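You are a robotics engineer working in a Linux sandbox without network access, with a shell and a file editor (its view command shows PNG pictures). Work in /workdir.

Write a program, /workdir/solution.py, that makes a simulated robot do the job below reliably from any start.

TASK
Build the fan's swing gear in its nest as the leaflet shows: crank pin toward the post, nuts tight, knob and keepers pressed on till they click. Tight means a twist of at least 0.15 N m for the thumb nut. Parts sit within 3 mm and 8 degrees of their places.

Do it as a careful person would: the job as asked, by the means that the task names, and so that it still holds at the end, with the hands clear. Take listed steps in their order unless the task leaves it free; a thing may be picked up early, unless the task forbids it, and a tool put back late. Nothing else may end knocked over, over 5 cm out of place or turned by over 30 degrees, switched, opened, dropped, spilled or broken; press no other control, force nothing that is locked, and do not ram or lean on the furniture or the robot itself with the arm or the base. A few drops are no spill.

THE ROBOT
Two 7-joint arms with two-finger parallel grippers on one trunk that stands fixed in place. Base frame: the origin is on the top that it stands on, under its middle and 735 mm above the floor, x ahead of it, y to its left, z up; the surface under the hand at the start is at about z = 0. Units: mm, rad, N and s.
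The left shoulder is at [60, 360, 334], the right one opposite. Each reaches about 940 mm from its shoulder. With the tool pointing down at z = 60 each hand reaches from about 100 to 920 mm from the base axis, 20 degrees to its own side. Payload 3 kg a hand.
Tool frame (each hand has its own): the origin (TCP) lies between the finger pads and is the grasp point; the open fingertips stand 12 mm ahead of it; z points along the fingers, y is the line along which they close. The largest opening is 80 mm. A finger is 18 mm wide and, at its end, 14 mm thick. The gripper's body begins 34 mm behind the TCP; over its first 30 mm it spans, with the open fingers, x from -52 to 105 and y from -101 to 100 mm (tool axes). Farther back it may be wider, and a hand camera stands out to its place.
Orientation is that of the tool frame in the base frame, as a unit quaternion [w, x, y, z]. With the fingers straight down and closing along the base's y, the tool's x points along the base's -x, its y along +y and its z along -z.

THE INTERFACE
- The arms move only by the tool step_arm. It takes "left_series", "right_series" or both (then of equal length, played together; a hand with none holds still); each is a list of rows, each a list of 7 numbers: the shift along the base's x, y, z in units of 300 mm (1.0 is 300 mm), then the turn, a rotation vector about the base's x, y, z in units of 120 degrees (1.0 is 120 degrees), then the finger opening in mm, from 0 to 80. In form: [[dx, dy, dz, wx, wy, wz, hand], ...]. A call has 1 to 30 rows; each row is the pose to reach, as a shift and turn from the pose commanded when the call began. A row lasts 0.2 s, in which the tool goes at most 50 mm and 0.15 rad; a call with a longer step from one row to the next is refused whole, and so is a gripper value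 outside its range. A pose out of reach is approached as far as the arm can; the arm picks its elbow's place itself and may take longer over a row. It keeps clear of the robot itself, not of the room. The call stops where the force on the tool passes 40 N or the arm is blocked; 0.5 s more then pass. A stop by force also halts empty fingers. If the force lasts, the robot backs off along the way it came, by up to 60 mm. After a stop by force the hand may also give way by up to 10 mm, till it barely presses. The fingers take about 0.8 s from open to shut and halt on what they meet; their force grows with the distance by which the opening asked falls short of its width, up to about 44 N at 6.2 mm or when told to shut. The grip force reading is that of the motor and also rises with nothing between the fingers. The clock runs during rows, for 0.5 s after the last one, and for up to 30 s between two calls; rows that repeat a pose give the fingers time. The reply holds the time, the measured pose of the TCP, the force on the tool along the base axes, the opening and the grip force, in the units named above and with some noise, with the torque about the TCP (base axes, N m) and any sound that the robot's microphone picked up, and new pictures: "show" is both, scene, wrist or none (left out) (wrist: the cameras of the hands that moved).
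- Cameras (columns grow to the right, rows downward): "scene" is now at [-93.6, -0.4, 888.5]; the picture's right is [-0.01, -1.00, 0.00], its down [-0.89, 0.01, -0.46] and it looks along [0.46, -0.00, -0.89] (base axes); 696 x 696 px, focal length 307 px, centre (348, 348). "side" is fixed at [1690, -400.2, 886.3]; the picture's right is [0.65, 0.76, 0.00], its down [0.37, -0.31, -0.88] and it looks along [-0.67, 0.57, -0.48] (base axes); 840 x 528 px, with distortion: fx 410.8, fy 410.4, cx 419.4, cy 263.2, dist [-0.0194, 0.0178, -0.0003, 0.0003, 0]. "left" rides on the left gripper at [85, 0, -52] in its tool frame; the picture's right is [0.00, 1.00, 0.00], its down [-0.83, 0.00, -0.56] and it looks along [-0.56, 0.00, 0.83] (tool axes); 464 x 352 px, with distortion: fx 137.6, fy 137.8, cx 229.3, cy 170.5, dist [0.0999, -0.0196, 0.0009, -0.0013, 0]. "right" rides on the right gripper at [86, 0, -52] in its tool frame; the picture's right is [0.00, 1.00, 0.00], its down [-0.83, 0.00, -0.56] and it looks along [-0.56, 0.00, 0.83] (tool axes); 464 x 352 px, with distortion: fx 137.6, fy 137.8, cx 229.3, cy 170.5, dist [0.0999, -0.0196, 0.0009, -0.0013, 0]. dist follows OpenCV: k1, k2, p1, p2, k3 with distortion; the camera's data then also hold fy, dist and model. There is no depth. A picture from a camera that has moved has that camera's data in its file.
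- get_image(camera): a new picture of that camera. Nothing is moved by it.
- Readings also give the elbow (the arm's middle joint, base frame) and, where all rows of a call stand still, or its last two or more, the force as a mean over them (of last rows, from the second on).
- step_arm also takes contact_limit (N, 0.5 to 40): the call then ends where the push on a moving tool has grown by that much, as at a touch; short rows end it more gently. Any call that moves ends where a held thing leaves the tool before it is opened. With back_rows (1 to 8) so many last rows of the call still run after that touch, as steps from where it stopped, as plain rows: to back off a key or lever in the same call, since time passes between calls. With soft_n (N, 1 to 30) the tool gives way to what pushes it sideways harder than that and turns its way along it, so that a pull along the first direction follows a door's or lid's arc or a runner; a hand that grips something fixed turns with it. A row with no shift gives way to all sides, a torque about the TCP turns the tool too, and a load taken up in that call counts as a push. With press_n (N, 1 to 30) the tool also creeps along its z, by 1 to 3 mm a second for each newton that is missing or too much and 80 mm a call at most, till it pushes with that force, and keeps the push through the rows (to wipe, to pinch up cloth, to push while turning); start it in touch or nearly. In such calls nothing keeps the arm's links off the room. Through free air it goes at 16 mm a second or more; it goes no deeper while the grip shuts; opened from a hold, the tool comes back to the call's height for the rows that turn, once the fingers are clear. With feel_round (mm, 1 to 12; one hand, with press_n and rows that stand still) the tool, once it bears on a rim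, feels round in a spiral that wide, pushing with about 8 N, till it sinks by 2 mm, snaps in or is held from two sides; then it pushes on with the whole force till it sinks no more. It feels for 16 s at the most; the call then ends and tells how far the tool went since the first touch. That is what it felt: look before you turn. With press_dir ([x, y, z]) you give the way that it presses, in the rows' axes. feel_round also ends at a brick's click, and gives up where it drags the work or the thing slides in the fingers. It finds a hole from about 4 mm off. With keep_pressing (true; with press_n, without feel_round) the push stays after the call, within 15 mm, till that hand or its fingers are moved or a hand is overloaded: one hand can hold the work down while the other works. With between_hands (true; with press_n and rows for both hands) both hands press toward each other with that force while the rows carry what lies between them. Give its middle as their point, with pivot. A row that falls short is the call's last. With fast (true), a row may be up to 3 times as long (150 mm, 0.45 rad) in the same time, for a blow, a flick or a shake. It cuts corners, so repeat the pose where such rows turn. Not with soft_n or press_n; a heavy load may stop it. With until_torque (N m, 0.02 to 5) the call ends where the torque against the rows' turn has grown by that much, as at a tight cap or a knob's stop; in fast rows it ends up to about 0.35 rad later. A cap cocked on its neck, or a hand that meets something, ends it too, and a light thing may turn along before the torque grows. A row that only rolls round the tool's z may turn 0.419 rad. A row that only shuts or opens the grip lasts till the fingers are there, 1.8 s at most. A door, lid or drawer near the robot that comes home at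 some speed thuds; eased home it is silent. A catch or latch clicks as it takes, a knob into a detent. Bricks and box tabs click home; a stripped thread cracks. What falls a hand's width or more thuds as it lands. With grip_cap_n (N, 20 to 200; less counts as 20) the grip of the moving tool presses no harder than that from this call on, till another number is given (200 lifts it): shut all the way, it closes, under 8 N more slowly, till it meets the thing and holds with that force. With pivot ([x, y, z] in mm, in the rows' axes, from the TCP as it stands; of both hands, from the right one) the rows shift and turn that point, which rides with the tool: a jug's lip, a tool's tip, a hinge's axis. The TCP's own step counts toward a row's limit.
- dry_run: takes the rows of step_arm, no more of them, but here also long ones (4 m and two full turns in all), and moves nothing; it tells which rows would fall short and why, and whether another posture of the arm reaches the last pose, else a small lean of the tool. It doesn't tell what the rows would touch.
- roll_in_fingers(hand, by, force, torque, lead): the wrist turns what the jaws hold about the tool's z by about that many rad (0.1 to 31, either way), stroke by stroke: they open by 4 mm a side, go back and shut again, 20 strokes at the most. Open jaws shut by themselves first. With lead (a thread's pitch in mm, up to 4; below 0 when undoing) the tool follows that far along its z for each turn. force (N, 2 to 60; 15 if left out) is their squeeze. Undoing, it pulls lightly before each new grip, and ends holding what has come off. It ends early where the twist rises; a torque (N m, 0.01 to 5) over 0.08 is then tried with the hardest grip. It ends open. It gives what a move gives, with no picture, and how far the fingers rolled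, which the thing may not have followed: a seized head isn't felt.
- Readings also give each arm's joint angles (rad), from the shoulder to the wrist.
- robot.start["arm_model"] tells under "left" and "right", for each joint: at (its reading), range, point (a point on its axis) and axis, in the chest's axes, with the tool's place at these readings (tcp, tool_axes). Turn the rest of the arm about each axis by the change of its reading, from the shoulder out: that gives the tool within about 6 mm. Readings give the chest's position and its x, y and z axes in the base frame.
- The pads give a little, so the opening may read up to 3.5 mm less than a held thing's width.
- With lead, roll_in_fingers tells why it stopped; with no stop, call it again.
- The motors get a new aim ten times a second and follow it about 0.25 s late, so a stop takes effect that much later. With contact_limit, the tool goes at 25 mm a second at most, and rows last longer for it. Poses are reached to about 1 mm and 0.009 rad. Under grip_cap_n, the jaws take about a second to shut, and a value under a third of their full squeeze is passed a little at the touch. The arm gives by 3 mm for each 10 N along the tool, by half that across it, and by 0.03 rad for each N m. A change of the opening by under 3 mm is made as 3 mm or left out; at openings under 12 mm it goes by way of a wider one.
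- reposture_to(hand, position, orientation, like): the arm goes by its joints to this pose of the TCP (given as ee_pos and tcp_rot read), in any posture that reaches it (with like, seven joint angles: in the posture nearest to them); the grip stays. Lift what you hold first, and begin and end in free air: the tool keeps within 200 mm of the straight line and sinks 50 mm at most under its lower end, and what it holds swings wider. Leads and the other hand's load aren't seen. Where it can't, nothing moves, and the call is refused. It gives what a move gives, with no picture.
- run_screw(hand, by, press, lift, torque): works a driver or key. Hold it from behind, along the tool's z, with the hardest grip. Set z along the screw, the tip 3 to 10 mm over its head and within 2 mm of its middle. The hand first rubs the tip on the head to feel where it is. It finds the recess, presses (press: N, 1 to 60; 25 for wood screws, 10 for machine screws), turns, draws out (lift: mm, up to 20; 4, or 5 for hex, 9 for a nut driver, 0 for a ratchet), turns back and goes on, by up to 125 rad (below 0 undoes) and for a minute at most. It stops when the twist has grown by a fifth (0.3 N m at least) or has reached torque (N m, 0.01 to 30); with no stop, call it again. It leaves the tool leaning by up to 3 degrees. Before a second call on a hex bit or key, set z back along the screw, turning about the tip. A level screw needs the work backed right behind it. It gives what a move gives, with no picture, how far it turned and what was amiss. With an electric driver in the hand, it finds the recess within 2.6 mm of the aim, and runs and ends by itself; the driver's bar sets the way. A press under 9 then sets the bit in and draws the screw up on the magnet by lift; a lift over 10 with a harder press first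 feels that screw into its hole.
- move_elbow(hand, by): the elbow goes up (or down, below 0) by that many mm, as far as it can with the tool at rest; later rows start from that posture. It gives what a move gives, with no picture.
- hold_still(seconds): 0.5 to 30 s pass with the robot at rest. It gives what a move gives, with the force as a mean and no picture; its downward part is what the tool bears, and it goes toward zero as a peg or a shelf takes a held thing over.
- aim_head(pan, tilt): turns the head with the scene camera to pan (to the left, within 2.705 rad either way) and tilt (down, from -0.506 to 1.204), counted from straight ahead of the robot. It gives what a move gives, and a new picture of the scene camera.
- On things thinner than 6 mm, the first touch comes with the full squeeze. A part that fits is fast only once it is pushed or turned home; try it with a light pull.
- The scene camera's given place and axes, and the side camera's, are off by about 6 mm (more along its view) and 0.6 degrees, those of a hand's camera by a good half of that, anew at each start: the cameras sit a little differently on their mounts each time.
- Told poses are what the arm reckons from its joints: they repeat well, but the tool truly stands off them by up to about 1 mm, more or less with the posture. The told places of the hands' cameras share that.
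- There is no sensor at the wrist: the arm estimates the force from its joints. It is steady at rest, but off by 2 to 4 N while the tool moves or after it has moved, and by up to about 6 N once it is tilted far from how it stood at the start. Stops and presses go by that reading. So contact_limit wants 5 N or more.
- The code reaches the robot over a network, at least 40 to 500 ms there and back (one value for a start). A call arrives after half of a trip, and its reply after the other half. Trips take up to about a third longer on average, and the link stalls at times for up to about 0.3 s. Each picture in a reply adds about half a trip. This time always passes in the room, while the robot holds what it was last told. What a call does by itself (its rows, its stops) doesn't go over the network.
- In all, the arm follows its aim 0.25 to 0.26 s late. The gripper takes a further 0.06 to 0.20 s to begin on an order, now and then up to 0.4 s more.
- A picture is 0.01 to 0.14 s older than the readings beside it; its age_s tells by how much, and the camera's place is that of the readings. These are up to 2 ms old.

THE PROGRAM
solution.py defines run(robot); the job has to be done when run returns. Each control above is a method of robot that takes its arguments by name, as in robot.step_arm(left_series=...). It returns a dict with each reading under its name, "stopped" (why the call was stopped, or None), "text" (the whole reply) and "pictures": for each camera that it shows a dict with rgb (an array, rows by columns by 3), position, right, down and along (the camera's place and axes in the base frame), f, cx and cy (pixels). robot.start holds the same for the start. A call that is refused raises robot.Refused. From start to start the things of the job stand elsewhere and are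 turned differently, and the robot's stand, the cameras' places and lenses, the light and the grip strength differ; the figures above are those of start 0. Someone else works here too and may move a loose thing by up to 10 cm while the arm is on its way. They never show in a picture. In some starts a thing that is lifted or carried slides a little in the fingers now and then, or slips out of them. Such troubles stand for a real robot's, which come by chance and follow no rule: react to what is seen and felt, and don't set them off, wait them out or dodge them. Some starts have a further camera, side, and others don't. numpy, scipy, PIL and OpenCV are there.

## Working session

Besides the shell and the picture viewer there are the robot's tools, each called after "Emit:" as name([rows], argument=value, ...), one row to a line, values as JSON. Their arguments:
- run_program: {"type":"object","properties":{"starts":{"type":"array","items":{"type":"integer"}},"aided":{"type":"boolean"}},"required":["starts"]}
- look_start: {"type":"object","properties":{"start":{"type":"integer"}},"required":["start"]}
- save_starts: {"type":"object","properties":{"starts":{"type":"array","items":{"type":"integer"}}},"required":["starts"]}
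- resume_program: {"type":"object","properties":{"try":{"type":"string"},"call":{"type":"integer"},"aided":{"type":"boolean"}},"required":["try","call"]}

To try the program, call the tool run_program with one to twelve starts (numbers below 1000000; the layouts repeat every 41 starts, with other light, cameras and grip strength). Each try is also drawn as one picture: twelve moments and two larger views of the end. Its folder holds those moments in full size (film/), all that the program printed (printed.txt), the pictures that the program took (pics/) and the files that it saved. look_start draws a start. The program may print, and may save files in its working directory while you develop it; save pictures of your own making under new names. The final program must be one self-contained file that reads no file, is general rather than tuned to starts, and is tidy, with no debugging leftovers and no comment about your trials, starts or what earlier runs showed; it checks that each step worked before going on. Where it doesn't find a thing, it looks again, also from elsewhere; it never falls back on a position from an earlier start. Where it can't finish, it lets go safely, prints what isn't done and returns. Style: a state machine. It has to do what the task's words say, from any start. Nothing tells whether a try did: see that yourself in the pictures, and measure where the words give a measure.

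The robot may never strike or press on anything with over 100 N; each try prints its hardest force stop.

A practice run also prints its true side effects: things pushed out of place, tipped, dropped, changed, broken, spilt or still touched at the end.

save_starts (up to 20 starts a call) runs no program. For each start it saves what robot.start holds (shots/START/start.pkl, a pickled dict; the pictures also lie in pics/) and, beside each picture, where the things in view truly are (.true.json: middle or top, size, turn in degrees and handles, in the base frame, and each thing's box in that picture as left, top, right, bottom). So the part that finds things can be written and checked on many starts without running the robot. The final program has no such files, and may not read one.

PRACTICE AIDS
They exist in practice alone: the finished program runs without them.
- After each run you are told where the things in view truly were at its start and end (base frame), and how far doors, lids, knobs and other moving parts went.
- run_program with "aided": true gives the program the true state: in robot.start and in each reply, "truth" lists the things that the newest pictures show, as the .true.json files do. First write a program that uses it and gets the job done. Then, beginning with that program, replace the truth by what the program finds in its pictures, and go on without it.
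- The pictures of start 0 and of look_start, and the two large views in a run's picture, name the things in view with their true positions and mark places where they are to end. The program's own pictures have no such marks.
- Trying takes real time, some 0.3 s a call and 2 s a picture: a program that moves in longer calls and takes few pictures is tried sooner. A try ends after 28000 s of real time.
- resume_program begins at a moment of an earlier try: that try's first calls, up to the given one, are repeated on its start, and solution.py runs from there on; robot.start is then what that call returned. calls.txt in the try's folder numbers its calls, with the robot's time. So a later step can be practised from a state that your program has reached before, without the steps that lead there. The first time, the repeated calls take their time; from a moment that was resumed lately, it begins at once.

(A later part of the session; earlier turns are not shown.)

```bash
cd /workdir && cat src/50_vision.py src/70_find.py
```

```text
# ---------------------------------------------------------------- pictures

def nudge(x):
    """A small change of pose from a shift in mm and a turn in rad."""
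    return Pose(x[:3], rot_vec(x[3:6]))


def camera_pose(data):
    axes = np.stack([data['right'], data['down'], data['along']], 1)
    return Pose(data['position'], Rotation.from_matrix(axes).as_matrix())


def ramp(x, low, high):
    return np.clip((x - low) / (high - low), 0, 1)


# How much a pixel has of a colour, from its log(red / green) and log(blue / green) less those of the board.
TINTS = {'grey': lambda r, b: ramp(0.35 * b - r, 0, 0.2) * ramp(0.35 * b - r, 0.5, 0.36),
         'red': lambda r, b: ramp(r + 0.25 * b, 0.25, 0.55),
         'green': lambda r, b: ramp(-r, 0.2, 0.5) * ramp(b, 0.35, 0.15),
         'blue': lambda r, b: ramp(b, 0.35, 0.6),
         'brass': lambda r, b: ramp(-b, 0.15, 0.55) * ramp(r, -0.25, -0.05)}


class Lens:
    """A hand camera: where it is told to sit on the tool, and the correction found for that."""

    def __init__(self, data, tool):
        self.on_tool = tool.inv() @ camera_pose(data)
        self.correction = Pose()
        self.board_chroma = np.zeros(2)


class Picture:
    """A hand camera's picture, with the tool pose and the opening at which it was taken."""

    def __init__(self, data, lens, opening):
        self.data, self.lens, self.opening = data, lens, opening
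        self.rgb = np.asarray(data['rgb'], np.float32)
        self.told = camera_pose(data)
        self.tool = self.told @ lens.on_tool.inv()

    @property
    def camera(self):
        return self.told @ self.lens.correction

    def pixels(self, seen):
        """Pixels of points in the camera's frame."""
        data = self.data
        depth = np.maximum(seen[..., 2], 1e-3)
        x, y = np.clip(seen[..., 0] / depth, -2, 2), np.clip(seen[..., 1] / depth, -2, 2)
        k1, k2, p1, p2, k3 = data.get('dist', np.zeros(5))
        r2 = np.minimum(x * x + y * y, 4.5)
        radial = 1 + r2 * (k1 + r2 * (k2 + r2 * k3))
        u = x * radial + 2 * p1 * x * y + p2 * (r2 + 2 * x * x)
        v = y * radial + p1 * (r2 + 2 * y * y) + 2 * p2 * x * y
        return np.stack([data['cx'] + data['f'] * u, data['cy'] + data.get('fy', data['f']) * v], -1)

    def project(self, points):
        return self.pixels(self.camera.inv()(points))

    def cast(self, pixels, height):
        """The points at a height that the pixels look at."""
        data, camera = self.data, self.camera
        matrix = np.array([[data['f'], 0, data['cx']], [0, data.get('fy', data['f']), data['cy']], [0, 0, 1]])
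        flat = cv2.undistortPoints(np.reshape(pixels, (-1, 1, 2)).astype(float), matrix, vec(*data['dist']))[:, 0]
        rays = np.c_[flat, np.ones(len(flat))] @ camera.R.T
        return camera.p + rays * (height - camera.p[2]) / np.minimum(rays[:, 2:], -0.02)

    def sample(self, pixels, image=None):
        image = self.rgb if image is None else image
        flat = pixels.reshape(-1, pixels.shape[-2], 2).astype(np.float32)
        values = cv2.remap(image, flat, None, cv2.INTER_CUBIC, borderMode=cv2.BORDER_REPLICATE)
        return values.reshape(pixels.shape[:-1] + image.shape[2:])

    @cached_property
    def usable(self):
        """The pixels that show neither the gripper nor the picture's rim."""
        mask = np.zeros(self.rgb.shape[:2], np.uint8)
        for box in hand_solids(self.opening)[3:]:
            hull = cv2.convexHull(self.project(self.tool(box.grid(8))).round().astype(np.int32))
            cv2.fillConvexPoly(mask, hull, 1)
        mask[int(self.project(self.tool((20, 0, -34)))[1]) - 4:] = 1
        mask[[0, -1]] = mask[:, [0, -1]] = 1
        return cv2.dilate(mask, np.ones((5, 5), np.uint8)) == 0

    def indices(self, pixels):
        rows, columns = self.rgb.shape[:2]
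        whole = np.clip(pixels, 0, (columns - 1, rows - 1)).round().astype(int)
        return whole[..., 1], whole[..., 0]

    def shows(self, pixels):
        return self.usable[self.indices(pixels)]

    @cached_property
    def chroma(self):
        logs = np.log(cv2.GaussianBlur(self.rgb, (0, 0), 0.6) + 4)
        return logs[..., ::2] - logs[..., 1:2]

    def tint(self, colour):
        return TINTS[colour](*np.moveaxis(self.chroma - self.lens.board_chroma, -1, 0)).astype(np.float32)

    def silhouette(self, *bodies, holes=True):
        """The pixels that some bodies cover."""
        mask = np.zeros(self.rgb.shape[:2], np.uint8)
        for body in bodies:
            to_camera = self.camera.inv() @ body.pose
            for solid in body.shape.solids:
                loops = [to_camera(loop) for loop in (solid.hull, *(peepholes(solid, to_camera.inv().p) if holes else ()))]
                loops = [self.pixels(loop[loop[:, 2] > 2]) for loop in loops]
                cv2.fillPoly(mask, [cv2.convexHull(np.int32(8 * loop)) for loop in loops if len(loop)], 1, shift=3)
        return mask

    def shadow_of(self, bodies):
        """The pixels in which large bodies hide the table."""
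        rows, columns = self.rgb.shape[:2]
        ground = self.cast(np.mgrid[2:rows:4, 2:columns:4][::-1].transpose(1, 2, 0), 0.0)
        hidden = np.any([body.hides(ground, self.camera.p) for body in bodies], 0)
        return cv2.resize(np.uint8(hidden).reshape(-1, (columns + 1) // 4), (columns, rows), interpolation=cv2.INTER_NEAREST)

    def visible_edges(self, body, others=()):
        """Points and tangents, in the body's frame, of the edges that this picture shows of it."""
        eye = self.camera.p
        points, tangents = body.shape.edges(body.pose.inv()(eye))
        world = body.pose(points)
        keep = self.shows(self.project(world))
        for blocker in (body, *others):
            keep[keep] = ~blocker.hides(world[keep], eye)
        return points[keep], tangents[keep]

    @cached_property
    def edge_maps(self):
        """For eight directions, how clearly an edge runs that way at or next to each pixel."""
        smooth = cv2.GaussianBlur(self.rgb, (0, 0), 0.6)
        du, dv = (cv2.Sobel(smooth, cv2.CV_32F, *order, ksize=1) for order in ((1, 0), (0, 1)))
        across = [contrast(dv * np.cos(a) - du * np.sin(a)) for a in np.arange(8) * np.pi / 8]
        maps = [np.clip((across[i] - across[(i + 4) % 8] - 3) / 12, 0, 1).astype(np.float32) for i in range(8)]
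        return np.array([(cv2.GaussianBlur(m, (0, 0), 0.8) - 0.3) * self.usable for m in maps])

    def edge_scores(self, points, tangents, shifts):
        """How well model edges, given in the base frame, meet the picture's edges for each shift."""
        scores = []
        for some in np.array_split(shifts, len(shifts) * len(points) // 300000 + 1):
            pixels = self.project(points + some[:, None])
            along = self.project(points + 0.5 * tangents + some[:, None]) - pixels
            direction = np.round(np.arctan2(along[..., 1], along[..., 0]) * 8 / np.pi).astype(int) % 8
            scores.append(self.edge_maps[(direction, *self.indices(pixels))].sum(1))
        return np.concatenate(scores)

    def edge_match(self, body, shifts, others=(), every=1):
        points, tangents = self.visible_edges(body, others)
        return self.edge_scores(body.pose(points[::every]), tangents[::every] @ body.pose.R.T, shifts)

    def find_edges(self, pixels, normals, reach):
        """How far along its normal each pixel is from an edge, and how distinct that edge is."""
        steps = np.arange(-reach - 1.5, reach + 1.6, 0.5)
        line = pixels[:, None] + steps[:, None] * normals[:, None]
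        sideways = normals[:, None, ::-1] * (1, -1)
        profile = np.mean([self.sample(line + s * sideways) for s in (-1, 0, 1)], 0)
        strength = contrast(profile[:, 2:] - profile[:, :-2])
        left, middle, right = strength[:, :-2], strength[:, 1:-1], strength[:, 2:]
        steps = steps[2:-2]
        score = np.where((middle >= left) & (middle > right), middle, 0) * np.exp(-0.7 * (steps / reach) ** 2)
        rows, best = np.arange(len(pixels)), score.argmax(1)
        left, middle, right = left[rows, best], middle[rows, best], right[rows, best]
        offset = steps[best] + 0.25 * np.clip((left - right) / np.minimum(left + right - 2 * middle, -1e-6), -1, 1)
        return offset, np.where(score[rows, best] > 0, np.clip((middle - 4) / 10, 0, 1), 0)


def contrast(slope):
    """The size of a colour difference, with changes of hue counted more than those of brightness."""
    hue = slope - slope.mean(-1, keepdims=True)
    return np.sqrt((slope ** 2).mean(-1) + 3 * (hue ** 2).mean(-1))


def lattice(x, y, z, step):
    """Shifts up to x, y and z either way."""
    axes = [np.arange(-(size // step), size // step + 1) * step for size in (x, y, z)]
    return np.stack(np.meshgrid(*axes), -1).reshape(-1, 3).astype(float)


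def normals_of(pixels_of, points, tangents):
    along = unit(pixels_of(points + 0.2 * tangents) - pixels_of(points - 0.2 * tangents))
    return along[:, ::-1] * (1, -1)


def fit_edges(views, spread, reaches=(5, 3.5, 2.5, 1.5, 1.5)):
    """Fits parameters, starting from zero, so that model edges lie on the pictures' edges.

    A view is (picture, points, tangents, place): place(x) is the model's pose in the camera's frame.
    spread is how far each parameter is expected to be off. Returns the parameters and the share of the
    model's edges that was found in the pictures.
    """
    spread = np.asarray(spread, float)
    free = np.flatnonzero(spread > 0)
    x, support = np.zeros(len(spread)), 0.0
    views = [view for view in views if len(view[1])]
    for reach in reaches if views else ():
        slopes, offsets, weights = [], [], []
        for picture, points, tangents, place in views:
            pose = place(x)
            pixels = picture.pixels(pose(points))
            normals = normals_of(lambda p: picture.pixels(pose(p)), points, tangents)
            offset, weight = picture.find_edges(pixels, normals, reach)
            moved = [picture.pixels(place(x + 1e-3 * spread * (np.arange(len(x)) == i))(points)) for i in free]
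            slopes.append((((np.array(moved) - pixels) * normals).sum(-1) / 1e-3).T)
            offsets.append(offset)
            weights.append(weight)
        slopes, offsets, weights = np.vstack(slopes), np.concatenate(offsets), np.concatenate(weights)
        step = np.zeros(len(free))
        for scale in (1.0, 0.6, 0.35, 0.35):
            trust = weights / (1 + ((offsets - slopes @ step) / (scale * reach)) ** 2) ** 2
            step = np.linalg.solve(slopes.T @ (trust[:, None] * slopes) + np.eye(len(free)),
                                   slopes.T @ (trust * offsets) - x[free] / spread[free])
        x[free] += step * spread[free]
        support = float(np.mean(weights * (np.abs(offsets - slopes @ step) < 0.9)))
    return x, support


def fit_body(body, pictures, spread, others=(), axes=np.eye(3), reaches=(4, 3, 2, 1.5, 1.5)):
    """The pose at which a body best meets the pictures' edges, and the share of its edges found there.

    spread gives how far it may be shifted along, and turned about, the given axes.
    """
    def moved(x):
        return body.pose.turned(rot_vec(axes @ x[3:]), body.centre).shifted(axes @ x[:3])

    views = [(picture, *picture.visible_edges(body, others), lambda x, to=picture.camera.inv(): to @ moved(x))
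             for picture in pictures]
    x, support = fit_edges(views, spread, reaches)
    return moved(x), support


# ---------------------------------------------------------------- finding a part and how it lies

Fit = namedtuple('Fit', 'score pose contrast support')
LOOKALIKES = {'grey': ('grey', 'green', 'blue', 'brass', 'any')}


def disc(radius):
    return cv2.getStructuringElement(cv2.MORPH_ELLIPSE, (2 * int(radius) + 1,) * 2)


def spread_directions(step):
    """Rotations that point z all over the sphere, about a step apart."""
    return [rot_z(heading) @ rot_y(tilt) for tilt in np.linspace(0, np.pi, round(np.pi / step) + 1)
            for heading in np.linspace(0, 2 * np.pi, max(round(2 * np.pi * np.sin(tilt) / step), 1), endpoint=False)]


class Search:
    """The search for one kind of part among all that is known to stand on the table."""

    MARGIN = 120

    def __init__(self, cell, kind):
        self.cell, self.kind = cell, kind
        self.known = cell.things() + cell.scenery()
        self.tint, self.padded_tint = lru_cache(self.tint), lru_cache(self.padded_tint)

    def tint(self, picture):
        """The picture in the part's colour; NaN where something known could look the same."""
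        colours = LOOKALIKES.get(self.kind.colour, (self.kind.colour, 'any'))
        unsure = picture.silhouette(*[body for body in self.cell.things() if body.colour in colours], holes=False)
        unsure |= picture.shadow_of([body for body in self.cell.scenery() if body.colour in colours])
        unsure = cv2.dilate(unsure, disc(2)) | ~picture.usable
        if self.kind.colour != 'grey':
            unsure |= picture.rgb[..., 1] > 245
        return np.where(unsure, np.nan, picture.tint(self.kind.colour))

    # -- where

    def patches(self, picture, points, cell_size):
        """For a level grid of points, how much of a patch of the part's colour and size lies there."""
        pixels = picture.project(points)
        tint = self.tint(picture)[picture.indices(pixels)]
        tint[TABLE.distance(self.cell.board.inv()(points)) > 0] = np.nan
        filled = np.nan_to_num(tint, nan=1.0)
        patches = cv2.morphologyEx(filled, cv2.MORPH_TOPHAT, disc((0.8 * self.kind.girth + 4) / cell_size))
        middle, around = (cv2.GaussianBlur(patches * np.isfinite(tint), (0, 0), share * self.kind.girth / cell_size)
                          for share in (0.3, 1.0))
        return middle - around

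    def level_grid(self, middle, size, cell_size):
        grid = lattice(size, size, 0, cell_size)
        return (middle + grid).reshape(round(len(grid) ** 0.5), -1, 3)

    def sightings(self, picture):
        """Places where a picture may show the part, each with a score."""
        eye = picture.camera.p
        points = self.level_grid(eye * (1, 1, 0) + UP * (self.cell.board.p[2] + 5), 280, 2)
        score = self.patches(picture, points, 2) * ramp(np.linalg.norm(points - eye, axis=-1), 520, 200)
        peaks = (score == ndimage.maximum_filter(score, int(self.kind.shape.radius) + 5)) & (score > 0.12)
        return list(zip(score[peaks], points[peaks]))

    def meeting_point(self, pictures, near):
        """The point near a guess at which all pictures show a patch like the part, and its score."""
        found, size = [], 30 + self.kind.shape.radius
        for height in self.cell.ground(near) + np.arange(5, 75, 7):
            points = self.level_grid(near * (1, 1, 0) + UP * height, size + self.kind.girth, size / 30)
            score = np.min([self.patches(picture, points, size / 30) for picture in pictures], 0)
            score *= ramp(np.linalg.norm((points - near)[..., :2], axis=-1), size + 10, 0) ** 0.5 * (1 - height / 200)
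            found.append((score.max(), points.reshape(-1, 3)[score.argmax()]))
            if len(pictures) == 1:
                break
        return max(found, key=lambda pair: pair[0])

    # -- how it lies

    def padded_tint(self, picture):
        return np.pad(np.nan_to_num(self.tint(picture), nan=0.4), self.MARGIN, constant_values=0.4)

    def contrasts(self, picture, part, shifts):
        """For each shift, how much more of the part's colour lies inside its outline than just outside."""
        inside = picture.silhouette(part)
        if not inside.any():
            return np.zeros(len(shifts))
        x, y, w, h = cv2.boundingRect(inside)
        inside = np.pad(inside[y:y + h, x:x + w], 5)
        ring = cv2.dilate(inside, disc(3 + (w + h > 70))) - inside
        moves = picture.project(part.centre + shifts) - picture.project(part.centre)
        reach = int(min(np.abs(moves).max() + 2, self.MARGIN - 5))
        x, y = x + self.MARGIN - 5 - reach, y + self.MARGIN - 5 - reach
        window = self.padded_tint(picture)[y:y + h + 10 + 2 * reach, x:x + w + 10 + 2 * reach]
        scores = cv2.matchTemplate(window, np.float32(inside / inside.sum() - ring / ring.sum()), cv2.TM_CCORR)
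        return ndimage.map_coordinates(scores, (moves + reach).T[::-1], order=1)

    def shifted_best(self, pictures, pose, shifts):
        part = Part(self.kind, pose)
        scores = np.mean([self.contrasts(picture, part, shifts) for picture in pictures], 0)
        sunk = self.cell.ground(part.centre + shifts) - part.points[:, 2].min() - shifts[:, 2]
        scores -= 0.03 * np.maximum(sunk - 2 - BOARD_TOP * self.cell.by_the_edge(part), 0)
        return scores.max(), pose.shifted(shifts[scores.argmax()])

    def climb(self, pictures, pose, turns):
        """Turns and shifts the part for as long as its outline fits better."""
        radius = self.kind.shape.radius
        best = self.shifted_best(pictures, pose, lattice(6, 6, 6, 1) * (radius + 25) / 50)
        for turn in turns:
            for _ in range(3):
                score, pose = best
                for axis, side in product(pose.R.T[:2 + (self.kind.fits is not None)], SIDES):
                    tried = best[1].turned(rot_vec(axis * side * turn), best[1](self.kind.shape.centre))
                    best = max(best, self.shifted_best(pictures, tried, lattice(3, 3, 3, 1) * (radius + 25) / 60),
                               key=lambda pair: pair[0])
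                if best[0] < score + 0.004:
                    break
        return best

    def rough_poses(self, pictures, point):
        """Poses whose outline fits: the best upright one, and the best few that lie otherwise."""
        kind, shape = self.kind, self.kind.shape
        rolls = rad(np.arange(0, 360, 20)) if kind.sides else [0.0]
        shifts = lattice(6, 6, 4, 1) * (shape.radius + 12) / 10
        found = [self.shifted_best(pictures, Pose(point - R @ shape.centre, R), shifts)
                 for R in (tilt @ rot_z(roll) for tilt in spread_directions(rad(45 if kind.sides else 22.5)) for roll in rolls)]
        upright = max(found[:len(rolls)], key=lambda pair: pair[0])[1]
        starts = []
        for _, pose in sorted(found, key=lambda pair: -pair[0]):
            if len(starts) < 4 and all(abs(pose.axis @ other.axis) < 0.88 for other in starts):
                starts.append(pose)
        poses = [self.climb(pictures, upright, [])[1]] + [self.climb(pictures, pose, rad([12, 6, 3]))[1] for pose in starts]
        flips = [np.eye(3), rot_y(np.pi)] + [rot_z(np.pi), rot_z(np.pi) @ rot_y(np.pi)] * bool(kind.sides)
        return [pose @ Pose().turned(flip, shape.centre) for pose in poses for flip in flips]

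    def edge_evidence(self, pictures, pose, shifts):
        scores = [picture.edge_match(Part(self.kind, pose), shifts, self.known) for picture in pictures]
        return np.mean(scores, 0) / len(self.kind.shape.creases[0])

    def polished(self, pictures, pose, tilt=0.08):
        """Fits the edges, starting from a rough pose."""
        kind, nowhere = self.kind, np.zeros((1, 3))
        shifts = lattice(3, 3, 3, 1) * (kind.shape.radius + 40) / 70
        pose = pose.shifted(shifts[self.edge_evidence(pictures, pose, shifts).argmax()])
        spread = (1.5, 1.5, 1.5, tilt, tilt, 0.08 * (kind.fits is not None))
        pose, support = fit_body(Part(kind, pose), pictures, spread, self.known, pose.R)
        contrast, evidence = self.shifted_best(pictures, pose, nowhere)[0], self.edge_evidence(pictures, pose, nowhere)[0]
        bonus = 0.12 if self.cell.by_the_edge(Part(kind, pose)) else 0.3
        return Fit(contrast + 2 * evidence + bonus * (tilt == 0), pose, contrast, support)

    def resting_poses(self, fits):
        """The poses to be expected near those that were fitted: level, or in the part's holder."""
        poses = []
        for fit in fits:
            part = Part(self.kind, fit.pose)
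            if not poses and angle_between(part.pose.axis, UP) < rad(20):
                poses.append(part.pose.turned(rot_vec(np.cross(part.pose.axis, UP)), part.centre))
        if self.kind.home is not None:
            holder = Part(self.kind, self.cell.board @ self.kind.home)
            poses += [holder.pose] * bool(holder.distance(Part(self.kind, fits[0].pose).centre) < 10)
        return [Pose(pose.p, rot_z(pose.yaw)) if pose.axis[2] > 0.9 else pose for pose in poses]

    def with_pin_found(self, pictures, pose):
        """The crank turned about its axis till its pin meets the pictures."""
        pin, shifts = Shape(CRANK.shape.solids[-1]), lattice(0.5, 0.5, 0.5, 0.5)
        poses = [pose @ Pose(R=rot_z(turn)) for turn in rad(np.arange(0, 360, 6))]
        return max(poses, key=lambda turned: sum(
            picture.edge_match(Body(pin, turned), shifts, [Part(CRANK, turned)]) for picture in pictures).max())

    def best_fit(self, pictures, point):
        """How the part most likely lies near a point."""
        fits = sorted((self.polished(pictures, pose) for pose in self.rough_poses(pictures, point)), key=lambda fit: -fit.score)
        fit = max(fits[:1] + [self.polished(pictures, pose, 0) for pose in self.resting_poses(fits)], key=lambda fit: fit.score)
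        if self.kind is CRANK:
            fit = self.polished(pictures, self.with_pin_found(pictures, fit.pose), 0.03 * (fit.pose.axis[2] < 0.9999))
        if self.kind.two_ended and fit.pose.axis[2] < 0:
            fit = fit._replace(pose=fit.pose @ Pose().turned(rot_y(np.pi), self.kind.shape.centre))
        return fit
```

```bash
cd /workdir && cat src/75_scout.py dev/harness.py dev/load.py dev/stub.py dev/run_full.py; ls runs | tail -30; ls /tmp/*.py
```

```text
# ---------------------------------------------------------------- keeping a map of the loose parts

# Large parts come first, so that no small one is seen in a corner of them.
SEARCH_ORDER = [LID, CRANK, SHAFT, LINK, SPINDLE, IDLER, WORM_GEAR, NUT, AXLE, KEEPER, KNOB, SPRING]
NEAR_SPOTS = [(70, 330), (70, 120), (70, -180), (70, -380), (-130, -170), (-130, -400)]
FAR_SPOTS = [(0, -560), (-280, -130), (-280, 130), (-130, 100), (-130, 330), (0, 470)]
SHINY = (SPRING, SPINDLE, SHAFT, AXLE)


class Scout:
    """Finds the parts that are not on the map, and checks those that are."""

    def __init__(self, cell):
        self.cell = cell
        self.random = np.random.default_rng(0)

    def missing(self):
        wanted = Counter(kind for kind, _ in STEPS)
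        wanted.subtract(part.kind for part in self.cell.loose + self.cell.fitted)
        return [kind for kind in SEARCH_ORDER for _ in range(wanted[kind])]

    def close_up(self, kind, point, earlier):
        """One more picture of a place, with the hand above any part whose place is not known."""
        floor = max([LOOK_HEIGHT] + [BOARD_TOP + 15 + other.height for other in self.missing()])
        distance = max(80, 2.2 * kind.shape.radius + 30)
        return self.cell.look_at(point, distance, rad(45 if earlier else 10), CLOSE_SIGHT, floor, unlike=earlier)

    def near(self, part):
        """Where a part is, as close pictures show it within some mm of its place on the map, and how clearly."""
        pictures, others = [], self.cell.things(part)
        shifts, spread = lattice(3, 3, 8, 1) + 4 * UP, (1, 1, 1, 0.03, 0.03, 0.03 * (part.kind.fits is not None))
        for _ in range(3):
            pictures.append(self.close_up(part.kind, part.centre, pictures))
            if len(pictures) > 1:
                shift = shifts[sum(picture.edge_match(part, shifts, others, 2) for picture in pictures).argmax()]
                fits = [fit_body(Part(part.kind, pose), pictures, spread, others, reaches=(2.5, 2, 1.5, 1.5))
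                        for pose in (part.pose, part.pose.shifted(shift))]
                pose, support = fits[int(fits[1][1] > fits[0][1] + 0.03)]
                found = Part(part.kind, pose)
                dev('  near seat', found.centre - part.centre, np.degrees(rot_log(pose.R @ part.pose.R.T)), round(support, 2), 'TRUE', [(t[0] - part.centre, t[1:]) for t in true(pictures[-1], part.kind)])  #DEV
                if support > 0.3 and found.lies_at(part.pose):
                    break
        return found, support

    def settled(self, part):
        """A level part that all but touches the ground is set on it."""
        gap = part.points[:, 2].min() - self.cell.ground(part.centre)
        if part.pose.axis[2] > 0.9999 and abs(gap) < 2.5:
            part.pose = part.pose.raised(-gap)
        return part

    def inspect(self, kind, point):
        """Looks closely at a place, and maps the part if it is there. Returns whether it is."""
        search, pictures = Search(self.cell, kind), []
        for _ in range(3):
            pictures.append(self.close_up(kind, point, pictures))
            score, point = search.meeting_point(pictures[-2:], point)
            dev('  inspect', kind.name, point, round(score, 2))  #DEV
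            if score < 0.1:
                return False
            if len(pictures) > 1:
                fit = search.best_fit(pictures, point)
                dev('  fit', kind.name, Part(kind, fit.pose).centre, fit.pose.axis, round(np.degrees(fit.pose.yaw)), np.round(fit[::2] + fit[3:], 2), true(pictures[-1], kind))  #DEV
                if fit.contrast > (0.3 if kind in SHINY else 0.5) and fit.support > 0.35:
                    self.cell.loose.append(self.settled(Part(kind, fit.pose)))
                    return True
        return False

    def follow_up(self, kind, views, rejected):
        """Inspects the likeliest places at which some pictures show a kind of part."""
        search, tries = Search(self.cell, kind), 0
        for score, point in sorted((seen for view in views for seen in search.sightings(view)), key=lambda seen: -seen[0]):
            if tries < 3 and all(np.linalg.norm(point - old) > 30 for old in rejected):
                dev('  sighting', kind.name, point, round(score, 2))  #DEV
                tries += 1
                try:
                    if self.inspect(kind, point):
                        return
                except NoView:
                    pass
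                rejected.append(point)

    def survey(self, around=None):
        """Looks over the table in widening rounds till no part is missing, first round a point if one is given."""
        cell, rejected = self.cell, defaultdict(list)
        rounds = [[cell.board((*spot, 0)) for spot in spots] for spots in (NEAR_SPOTS, FAR_SPOTS, NEAR_SPOTS)]
        if around is not None:
            rounds.insert(0, [vec(*around[:2], cell.board.p[2])])
        for spots in rounds:
            if self.missing():
                views = [cell.look_at(spot + self.random.normal(0, 10, 3) * (1, 1, 0), 150, rad(28)) for spot in spots]
                for kind in self.missing():
                    self.follow_up(kind, views, rejected[kind])


import pickle,time,re,copy,io
np.set_printoptions(precision=2,suppress=True,linewidth=200)
DEV_SETBACKS=8;LOG=[];TRACE=[];CK={};TRUTH={};CALLS=[0]
KINDS={k.name:k for k,_ in STEPS}
TN={'gear case lid':'lid','swing link':'link','link keeper':'keeper'}
class Counted:
    def __init__(s,r): s.r=r; s.start=r.start; s.Refused=r.Refused
    def __getattr__(s,n):
        f=getattr(s.r,n)
        def g(**k):
            try: r=f(**k)
            except s.Refused as e: TRACE.append((CALLS[0],n,k,'refused '+str(e))); raise
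            CALLS[0]+=1; TRACE.append((CALLS[0],n,k,{a:b for a,b in r.items() if a!='pictures'}))
            snd=[l for l in r.get('text','').split('\n') if re.search('heard|slid|slip|left the|crack',l)]
            if snd: print('   SOUND',CALLS[0],snd)
            return r
        return g
def photo(s,hand):
    r=s.robot.get_image(camera=hand); d=r['pictures'][hand]
    p=Picture(d,s.lenses[hand],s.arms[hand].width); p.n=len(LOG); p.truth=r.get('truth')
    e=dict(hand=hand,data={**d,'rgb':cv2.imencode('.png',np.asarray(d['rgb']))[1]},opening=p.opening,truth=p.truth,tag=getattr(s,'tag',''),t=s.reply['time_s'],call=CALLS[0])
    with open('log.pkl','ab') as f: pickle.dump(e,f)
    LOG.append(0); return p
Cell.photo=photo
def pack(o):
    if isinstance(o,Pose): return ('#P',o.p,o.R)
    if isinstance(o,Part): return ('#Part',o.kind.name,pack(o.pose),{k:pack(v) for k,v in vars(o).items() if k not in('kind','pose','shape','colour')},id(o))
    if isinstance(o,Plan): return ('#Plan',{k:pack(v) for k,v in o._asdict().items()})
    if isinstance(o,Grip): return ('#G',pack(o.pose),o.width)
    if isinstance(o,Kind): return ('#K',o.name)
    if isinstance(o,Picture): return ('#None',)
    if isinstance(o,(list,tuple)): return type(o)(pack(x) for x in o)
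    if isinstance(o,dict): return {k:pack(v) for k,v in o.items()}
    return o
def unpack(o,memo):
    if isinstance(o,tuple) and o and isinstance(o[0],str) and o[0][0]=='#':
        if o[0]=='#None': return None
        if o[0]=='#P': return Pose(o[1],o[2])
        if o[0]=='#K': return KINDS[o[1]]
        if o[0]=='#Part':
            if o[4] not in memo:
                memo[o[4]]=Part(KINDS[o[1]],unpack(o[2],memo)); vars(memo[o[4]]).update(unpack(o[3],memo))
            return memo[o[4]]
        if o[0]=='#G': return Grip(unpack(o[1],memo),o[2],0)
        d=unpack(o[1],memo)
        if 'grasp' in d: d['grip']=Grip(d.pop('grasp'),d['part'].kind.width,0)
        return Plan(**d)
    if isinstance(o,(list,tuple)): return type(o)(unpack(x,memo) for x in o)
    if isinstance(o,dict): return {k:unpack(v,memo) for k,v in o.items()}
    return o
def snapshot(j):
    c=j.cell
    return copy.deepcopy(pack(dict(job={k:v for k,v in vars(j).items() if k not in('robot','cell','scout') and not callable(v) or isinstance(v,Pose)},
        cell={k:v for k,v in vars(c).items() if k not in('robot','reply','arms','lenses','case')},case=c.case.pose,reply={k:v for k,v in c.reply.items() if k!='pictures'},
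        arms={h:{k:v for k,v in vars(a).items() if k not in('cell','robot')} for h,a in c.arms.items()},lenses={h:vars(l) for h,l in c.lenses.items()})))
def revive(robot,d):
    d=unpack(d,{}); j=Job.__new__(Job); c=j.cell=Cell.__new__(Cell); j.robot=c.robot=robot
    vars(j).update(d['job']); vars(c).update(d['cell']); c.reply=d['reply']; c.case=Body(CASE,d['case']); c.arms={}; c.lenses={}
    for h in HANDS:
        a=c.arms[h]=Arm.__new__(Arm); a.cell,a.robot=c,robot; vars(a).update(d['arms'][h])
        l=c.lenses[h]=Lens.__new__(Lens); vars(l).update(d['lenses'][h])
        if 'error' in vars(l): l.correction=nudge(vars(l).pop('error'))
    j.scout=Scout(c); return j
def restore(robot,run,call,state=None):
    ck=pickle.load(open(f'/workdir/runs/{run}/ck.pkl','rb')); CK.update({k:v for k,v in ck.items() if k[0]<=call})
    key=[k for k in ck if k[0]==call and state in(None,k[2])][0]; CALLS[0]=call
    j=revive(Counted(robot),ck[key]); return j,getattr(j,key[2])
def dump(j):
    pickle.dump(CK,open('ck.pkl','wb')); pickle.dump(TRACE,open('trace.pkl','wb'))
def drive(j,state,until=None):
    try:
        while state:
            n=state.__name__; j.cell.tag=f'{j.step} {n}'; CK[CALLS[0],j.step,n]=snapshot(j)
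            print(f'[{CALLS[0]}] t={j.cell.reply["time_s"]:.0f} cpu={time.process_time():.0f} pic={len(LOG)} step {j.step} {STEPS[j.step][0].name if j.step<len(STEPS) else ""}: {n}')
            if until and until(j,n): break
            try: state=state()
            except (Trouble,j.robot.Refused) as t:
                print('  TROUBLE',j.step,t); j.setbacks+=1; state=j.recover
            if state and j.setbacks>DEV_SETBACKS: print('  TROUBLE gave up'); state=j.give_up()
    finally: dump(j)
def extra(r):
    keys=('time_s','left_','right_','chest','head','truth','picture')
    return [l for l in r['text'].split('\n') if not l.startswith(keys)]
def true(p,kind): return [(np.array(t['centre']),t.get('yaw'),t.get('tilt')) for t in (p.truth or []) if TN.get(t['name'],t['name'])==kind.name]
def dt(t): return f'{t.p} yaw {np.degrees(tool_yaw(t)):.0f} lean {np.degrees(np.arcsin(t.R[2,0])):.0f}'
def dev(*a): print(*[re.sub(r'np\.float\d\d|array','',str(x)) for x in a],flush=True)
def practise(start):
    import sys,traceback
    out=sys.stdout; sys.stdout=open('dev.txt','w'); j,state,*until=start()
    try: drive(j,state,*until)
    except Exception: traceback.print_exc(file=sys.stdout); traceback.print_exc(limit=-2,file=out)
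    finally: sys.stdout.close(); sys.stdout=out
    print('step',j.step,'t',round(j.cell.reply['time_s']),'cpu',round(time.process_time()),[l[10:60] for l in open('dev.txt').read().split('\n') if 'TROUBLE' in l or 'in its seat' in l][:8])
import glob,pickle,sys,time
for f in sorted(glob.glob('/workdir/src/*.py')): exec(compile(open(f).read(),f,'exec'))
sys.path.insert(0,'/workdir/dev')
import view as V
np.set_printoptions(precision=2,suppress=True,linewidth=200)
def q2R(q): return Rotation.from_quat([q[1],q[2],q[3],q[0]]).as_matrix()
def overlay(p,B,half,n=400,centre=None,gain=1.1,dots=True):
    p.rgb; c=p.camera; d={**p.data,'position':c.p,'right':c.R[:,0],'down':c.R[:,1],'along':c.R[:,2]}
    Bs=B if isinstance(B,list) else [B]
    im,f=V.vcam(d,Bs[0].centre if centre is None else centre,half,n,gain)
    for b in Bs if dots else ():
        for u in f(b.pose(p.visible_edges(b,[o for o in Bs if o is not b])[0])): cv2.circle(im,tuple(np.clip((u*16),-1e6,1e6).astype(int).tolist()),10,(255,0,255),-1,cv2.LINE_AA,4)
    return im[:n,:n]
exec(open('/workdir/dev/harness.py').read())
class NoRobot:
    start=None; Refused=Exception
def ck(run,call,state=None):
    return restore(NoRobot,run,call,state)[0]
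def entries(run):
    f=open(f'/workdir/runs/{run}/log.pkl','rb')
    while f.peek(1):
        e=pickle.load(f)
        if isinstance(e,list): yield from e
        else: yield e
class Lazy(Picture):
    def __init__(s,data,lens,opening):
        s.data,s.lens,s.opening=data,lens,opening; s.told=camera_pose(data); s.tool=s.told@lens.on_tool.inv()
    @cached_property
    def rgb(s):
        if s.data['rgb'].ndim<3: s.data['rgb']=cv2.imdecode(s.data['rgb'],1)
        return np.asarray(s.data['rgb'],np.float32)
def pics(run,j):
    out=[]
    for e in entries(run):
        p=Lazy(e['data'],j.cell.lenses[e['hand']],e['opening']); p.truth,p.tag,p.hand,p.call=e['truth'],e['tag'],e['hand'],e['call']; p.n=len(out); out.append(p)
    for l in j.cell.lenses.values():
        if 'board_chroma' not in vars(l): l.board_chroma=np.median(np.vstack([j.cell.bare_board(p) for p in out if p.lens is l and p.tag in('cal','survey')] or [np.array([[.16,-.31]])]),0)
    return out
def dt(t): return f'{t.p} yaw {np.degrees(tool_yaw(t)):.0f} lean {np.degrees(np.arcsin(t.R[2,0])):.0f}'
def last(run):
    c=pickle.load(open(f'/workdir/runs/{run}/ck.pkl','rb')); k=max(c); return revive(NoRobot,c[k])
# a kinematic stand-in for the robot, to shake out coding errors from a checkpoint
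exec(open('/workdir/dev/load.py').read())
import os; os.makedirs('/tmp/stub',exist_ok=True); os.chdir('/tmp/stub'); open('log.pkl','wb').close()
class Stub:
    class Refused(Exception): pass
    start=None
    def __init__(s,j,run,width=23.8,heard=None):
        s.r=dict(j.cell.reply); s.j=j; s.width=width; s.heard=heard
        s.pic={e['hand']:e for e in entries(run)}
    def put(s,h,q,w=None):
        p,R=forward(h,q); x,y,z,ww=Rotation.from_matrix(R).as_quat()
        s.r={**s.r,h+'_ee_pos':p.tolist(),h+'_tcp_rot':[ww,x,y,z],h+'_joint angles':list(q),'stopped':None,'text':'','heard':None,'time_s':s.r['time_s']+2}
        if w is not None: s.r[h+'_grip_width']=w or s.width; s.r[h+'_moment']=[0,0,0.0 if w else np.random.uniform(0,0.22)]
        return s.r
    def step_arm(s,**k):
        h='left' if 'left_series' in k else 'right'; rows=k[h+'_series']; assert 1<=len(rows)<=30
        d=np.diff(np.vstack([np.zeros(7),rows]),axis=0); assert np.linalg.norm(d[:,:3],axis=1).max()*300<50 and np.linalg.norm(d[:,3:6],axis=1).max()*2.094<0.15
        q=vec(*s.r[h+'_joint angles']); p,R=forward(h,q); r=vec(*rows[-1])
        path=follow(h,q,Pose(p+300*r[:3],rot_vec(r[3:6]*rad(120))@R))
        out=s.put(h,path[-1],r[6])
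        if k.get('press_n')==s.heard: out['heard']='snap'
        return out
    def reposture_to(s,hand,like,**k): return s.put(hand,vec(*like))
    def roll_in_fingers(s,hand,by,**k): return {**s.put(hand,vec(*s.r[hand+'_joint angles']),32),'fingers rolled':min(by,20),'stopped':'twist' if by<20 else None}
    def get_image(s,camera):
        d=dict(s.pic[camera]['data']); d['rgb']=cv2.imdecode(d['rgb'],1)
        c=Pose(*forward(camera,vec(*s.r[camera+'_joint angles'])))@s.j.cell.lenses[camera].on_tool
        d.update(position=c.p,right=c.R[:,0],down=c.R[:,1],along=c.R[:,2]); return {'pictures':{camera:d}}
def trial(run,call,state,n,first=None,prep=None,**k):
    j=ck(run,call,state); r=Stub(j,run,**k); j.robot=j.cell.robot=r
    for a in j.cell.arms.values(): a.robot=r
    vars(j).setdefault('tight',False); vars(j).setdefault('proud',0); vars(j.cell).setdefault('clicked',getattr(j.cell,'clicks',0))
    if prep: prep(j)
    left=[n]
    def until(j,name): left[0]-=1; return left[0]<0
    drive(j,getattr(j,first or state),until); return j
def run(robot):
    def start():
        j=Job(Counted(robot)); return j,j.find_case
    practise(start)
020_start5
020_start6
020_start9
021_start0
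021_start1
021_start10
021_start11
021_start2
021_start3
021_start4
021_start5
021_start7
021_start8
022_start0
023_start0
024_start12
024_start15
024_start6
024_start9
025_start17
026_start12
026_start13
026_start14
026_start16
026_start17
026_start18
026_start19
026_start2
026_start4
026_start6
/tmp/a.py
/tmp/a2.py
/tmp/a3.py
/tmp/a4.py
/tmp/a5.py
/tmp/b.py
/tmp/b1.py
/tmp/b2.py
/tmp/c.py
/tmp/c1.py
/tmp/c2.py
/tmp/h.py
/tmp/hand_data.py
/tmp/hand_view.py
/tmp/hov.py
/tmp/ins.py
/tmp/lean.py
/tmp/m.py
/tmp/m2.py
/tmp/nutview.py
/tmp/p.py
/tmp/plan.py
/tmp/postures.py
/tmp/q.py
/tmp/r.py
/tmp/s.py
/tmp/slide.py
/tmp/stops.py
/tmp/t.py
/tmp/t1.py
/tmp/ver.py
/tmp/ver_data.py
/tmp/where.py
/tmp/y.py
```

```bash
cd /workdir && cat /tmp/stops.py; python3 /tmp/stops.py 026; for s in 2 4 6 12 14 16 18 19; do echo "== $s"; grep -E "twist|drop|eased|pressed|TROUBLE|SOUND|rolled" runs/026_start$s/dev.txt | cut -c1-130 | head -40; done 2>&1 | head -130
```

```text
import pickle,sys,glob,re,collections,numpy as np
C=collections.Counter(); ex={}
for f in sorted(sum([glob.glob(f'/workdir/runs/{r}*/trace.pkl') for r in sys.argv[1:]],[])):
    for n,name,k,r in pickle.load(open(f,'rb')):
        s=r if isinstance(r,str) else r.get('stopped')
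        if s:
            key=(name,re.sub(r'-?[\d.]+','#',s)[:70]); C[key]+=1; ex.setdefault(key,(f.split('/')[3],n,s[:260]))
for k,v in C.most_common(): print(v,k[0],ex[k])
54 step_arm ('026_start12', 156, "stopped in row 12 (right hand): the force on the tool changed by as much as was asked; the commanded pose now lies on the row's line, as far along as the tool got")
43 step_arm ('026_start12', 290, "stopped in row 30 (left hand): the force on the tool changed by as much as was asked; the commanded pose now lies on the row's line, as far along as the tool got")
19 step_arm ('026_start12', 525, 'stopped in row 3 (right hand): it sank and bears again, or is held from two sides; the commanded pose is now the measured one')
16 reposture_to ('026_start12', 430, 'refused it found no way there; nothing moved')
15 roll_in_fingers ('026_start12', 377, 'the twist at the wrist rose to the torque asked for')
10 step_arm ('026_start12', 319, 'stopped in row 3 (left hand): it sank and bears again, or is held from two sides; the commanded pose is now the measured one')
4 step_arm ('026_start14', 399, 'stopped in row 6 (left hand): the torque grew by the amount asked; the commanded pose is now the measured one')
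1 reposture_to ('026_start13', 167, 'stopped (right hand): the held thing left the tool; the commanded pose is now the measured one')
1 step_arm ('026_start2', 145, 'stopped in row 4 (right hand): the held thing left the tool; the commanded pose is now the measured one')
1 step_arm ('026_start2', 621, 'stopped in row 5 (right hand): the force on the tool passed its limit at 40 N (the readings are from after the stop); the commanded pose is now the measured one')
1 step_arm ('026_start6', 436, 'stopped in row 10 (right hand): the torque grew by the amount asked; the commanded pose is now the measured one')
== 2
   SOUND 145 ['stopped in row 4 (right hand): the held thing left the tool; the commanded pose is now the measured one']
  TROUBLE 0 the right arm did not get through: stopped in row 4 (right hand): the held thing left the tool; the commanded pose is 
  rolled 20.42 False [-0.58  0.38 16.37]
  rolled 15.708 False [-0.68  0.38 15.47]
  rolled 2.304 True [-0.38  0.28 15.17]
  twist 2.0 0.17 23.9 40.6 [-0.08  0.38 15.07] -1.344
    drop 0.19
  rolled 20.595 False [-0.12 -0.38 18.38]
  rolled 15.708 False [ 0.78  0.62 16.28]
  rolled 3.718 False [-0.02 -0.28 14.08]
  twist 2.0 0.14 23.0 41.2 [ 0.18 -0.08 14.78] -1.26
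    drop 0.04
  twist 0.12 0.06 23.0 41.1 [ 0.08 -0.38 15.48] -1.367
    drop 0.06
  twist 0.12 0.11 23.0 41.6 [ 0.18 -0.38 15.38] -1.471
    drop 0.1
  twist 0.12 0.08 23.0 40.7 [ 0.18 -0.28 15.28] -1.578
    drop 0.12
  twist 0.12 0.01 23.0 41.1 [ 0.18 -0.28 15.18] -1.684
    drop -0.07
  twist 0.12 0.29 23.0 40.8 [ 0.28 -0.28 15.18] -1.782
    drop 0.18
   SOUND 551 ['heard: snap']
  pressed 15 [ 0.73 -0.62 19.95] [-2.3  3.5 15.2] ['heard: snap']
  eased [ 0.23 -0.22 20.05] [-1.2  2.2  4.6]
  pressed 15 [ 1.29  1.45 15.07] [-0.1 -3.4 14.7] []
   SOUND 591 ['heard: snap']
  pressed 22 [ 1.19  1.45 13.67] [ 0.6 -5.2 22.3] ['heard: snap']
  eased [ 0.59  1.55 13.67] [ 0.3 -2.6  7.5]
  pressed 15 [ 1.83  1.3  15.2 ] [ 1.7 -6.2 15.9] []
  pressed 22 [ 1.93  1.3  15.  ] [-0.1 -4.8 20.9] []
  pressed 30 [ 2.33  1.3  12.9 ] [ 0.5 -0.6  0.5] ['stops so far: 1, the hardest at 40 N', 'stopped in row 5 (right hand): the for
  eased [ 2.63  1.4  12.7 ] [-1.1 -4.7  5.6]
  pressed 15 [ 0.73  0.7  25.2 ] [-0.9 -6.  16.4] ['stops so far: 1, the hardest at 40 N']
   SOUND 639 ['heard: snap']
  pressed 22 [ 0.83  0.7  24.1 ] [-3.1 -6.4 22. ] ['heard: snap', 'stops so far: 1, the hardest at 40 N']
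  eased [ 0.93  0.8  24.3 ] [ 0.4 -2.3  6.7]
== 4
  TROUBLE 0 the left arm did not get through: out of reach
  rolled 20.595 False [ 0.12  0.83 18.28]
  rolled 15.708 False [ 0.12  1.13 17.78]
  rolled 2.007 True [ 0.32  0.03 14.88]
  twist 2.0 0.15 24.1 35.9 [ 0.22 -0.27 15.48] -1.375
    drop 0.12
  twist 0.12 0.1 23.8 35.7 [ 0.32 -0.07 15.48] -1.48
    drop 0.07
  twist 0.12 0.04 23.4 35.6 [-0.08 -0.27 15.48] -1.587
    drop -0.03
  twist 0.12 0.3 23.0 35.8 [-0.08 -0.17 15.38] -1.684
    drop 0.24
  rolled 19.897 False [ 0.93 -0.28 19.45]
  rolled 15.708 False [ 1.03  0.72 16.35]
  rolled 2.025 True [ 0.03 -0.08 15.75]
  twist 2.0 0.33 23.4 36.1 [ 0.53 -0.08 14.65] -1.286
    drop 0.25
  pressed 15 [ 0.98 -1.27 21.13] [-1.5  2.6 15.5] []
   SOUND 551 ['heard: snap']
  pressed 22 [ 1.08 -1.27 19.83] [-4.8  3.  23.8] ['heard: snap']
  eased [ 0.18 -0.27 19.93] [0.3 1.8 6.8]
  pressed 15 [ 1.91  0.82 15.13] [-1.6 -4.2 15.7] []
  pressed 22 [ 2.11  0.92 14.83] [-1.3 -5.4 21.7] []
  pressed 30 [ 2.51  1.42 12.53] [ -3.2 -10.   34.3] []
  eased [ 1.21  0.82 12.83] [-1.  -1.1  6.2]
  pressed 15 [ 1.61  1.32 25.73] [-2.8 -3.4 15.4] []
  pressed 22 [ 1.51  1.52 25.53] [-2.4 -4.3 21.5] []
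   SOUND 608 ['heard: snap']
  pressed 30 [ 1.81  1.62 24.43] [-5.6 -9.  30.2] ['heard: snap']
  eased [ 1.21  1.12 24.93] [-1.1 -1.1  8. ]
   SOUND 634 ['heard: snap']
  pressed 15 [ 0.79 -0.03 15.05] [-6.2 -5.2 15.5] ['heard: snap']
  eased [ 1.09 -0.03 14.85] [-4.5 -2.6  6.8]
== 6
  rolled 20.595 False [ 0.18  0.34 17.5 ]
  rolled 15.708 False [-0.12 -0.16 17.6 ]
  rolled 1.484 True [ 0.28 -0.26 15.6 ]
  twist 2.0 -0.25 23.6 40.8 [-0.52 -0.26 15.2 ] 0.208
    drop -0.1
  twist 0.12 -0.06 23.9 40.9 [-0.42 -0.26 15.1 ] 0.105
    drop 0.19
  rolled 16.93 False [-0.18 -1.51 18.65]
  rolled 15.708 False [ 0.12 -2.01 15.95]
  rolled 5.184 True [ 0.42 -1.01 15.25]
  twist 2.0 0.18 23.4 41.4 [ 0.42 -0.31 14.75] -0.281
    drop -0.01
  twist 0.12 0.31 23.9 41.0 [ 0.52 -0.31 14.65] -0.183
    drop 0.25
  pressed 15 [ 1.71 -2.21 19.77] [ 0.4  0.9 14.7] []
  pressed 22 [ 2.41 -2.81 19.17] [ 1.7  3.2 21.9] []
   SOUND 510 ['heard: snap']
  pressed 30 [ 2.91 -3.11 16.67] [ 1.3  6.  28.1] ['heard: snap']
  eased [ 1.91 -2.51 16.57] [ 3.4 -1.3  7. ]
  pressed 15 [ 1.1  -2.48 13.51] [ 3.  -1.9 15.5] []
   SOUND 555 ['heard: snap']
  pressed 22 [ 1.2  -3.08 12.21] [ 2.8 -3.6 23.2] ['heard: snap']
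  eased [ 0.4  -2.08 12.61] [ 4.6 -2.7  7.6]
   SOUND 580 ['heard: snap']
  eased [-0.5  -1.2  13.18] [-1.3 -0.1  8.6]
== 12
  TROUBLE 3 the idler gear is not where it was
  rolled 20.595 False [-0.28  0.99 18.65]
  rolled 15.708 False [-0.38  0.39 16.45]
  rolled 2.827 True [-1.28 -0.01 13.95]
  twist 2.0 0.2 23.6 28.2 [-0.18 -0.21 15.55] -1.321
    drop 0.16
  twist 0.12 0.23 24.2 27.9 [ 0.32  0.29 15.65] -1.421
    drop 0.17
  twist 0.12 0.16 24.2 28.4 [ 0.92  0.09 15.15] -1.534
    drop 0.17
  twist 0.12 0.17 23.9 28.0 [ 0.22 -0.31 15.05] -1.635
    drop 0.17
  twist 0.12 0.01 23.2 27.3 [-0.58  0.39 15.25] -1.745
    drop -0.01
  twist 0.12 0.22 23.2 27.7 [ 0.22 -0.11 15.05] -1.845
    drop 0.14
  twist 0.12 0.18 23.9 28.2 [-0.48  0.09 14.95] -1.955
    drop 0.11
  twist 2.0 0.25 23.2 27.7 [ 0.52  0.39 15.35] -1.356
    drop 0.22
  rolled 17.279 False [ 0.79 -1.18 17.39]
  rolled 15.708 False [ 0.79 -1.48 15.59]
  rolled 3.979 True [ 0.59 -1.38 14.29]
  twist 2.0 0.1 23.9 27.6 [ 1.19 -0.38 15.59] -0.243
    drop 0.03
  twist 0.12 0.06 23.2 27.8 [ 0.89 -0.28 15.59] -0.14
    drop 0.01
  twist 0.12 0.35 23.2 27.5 [ 1.09 -0.38 15.59] -0.028
    drop 0.29
   SOUND 527 ['heard: snap']
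  pressed 15 [ 0.21  1.94 19.56] [-0.4 -2.1 14.9] ['heard: snap']
```

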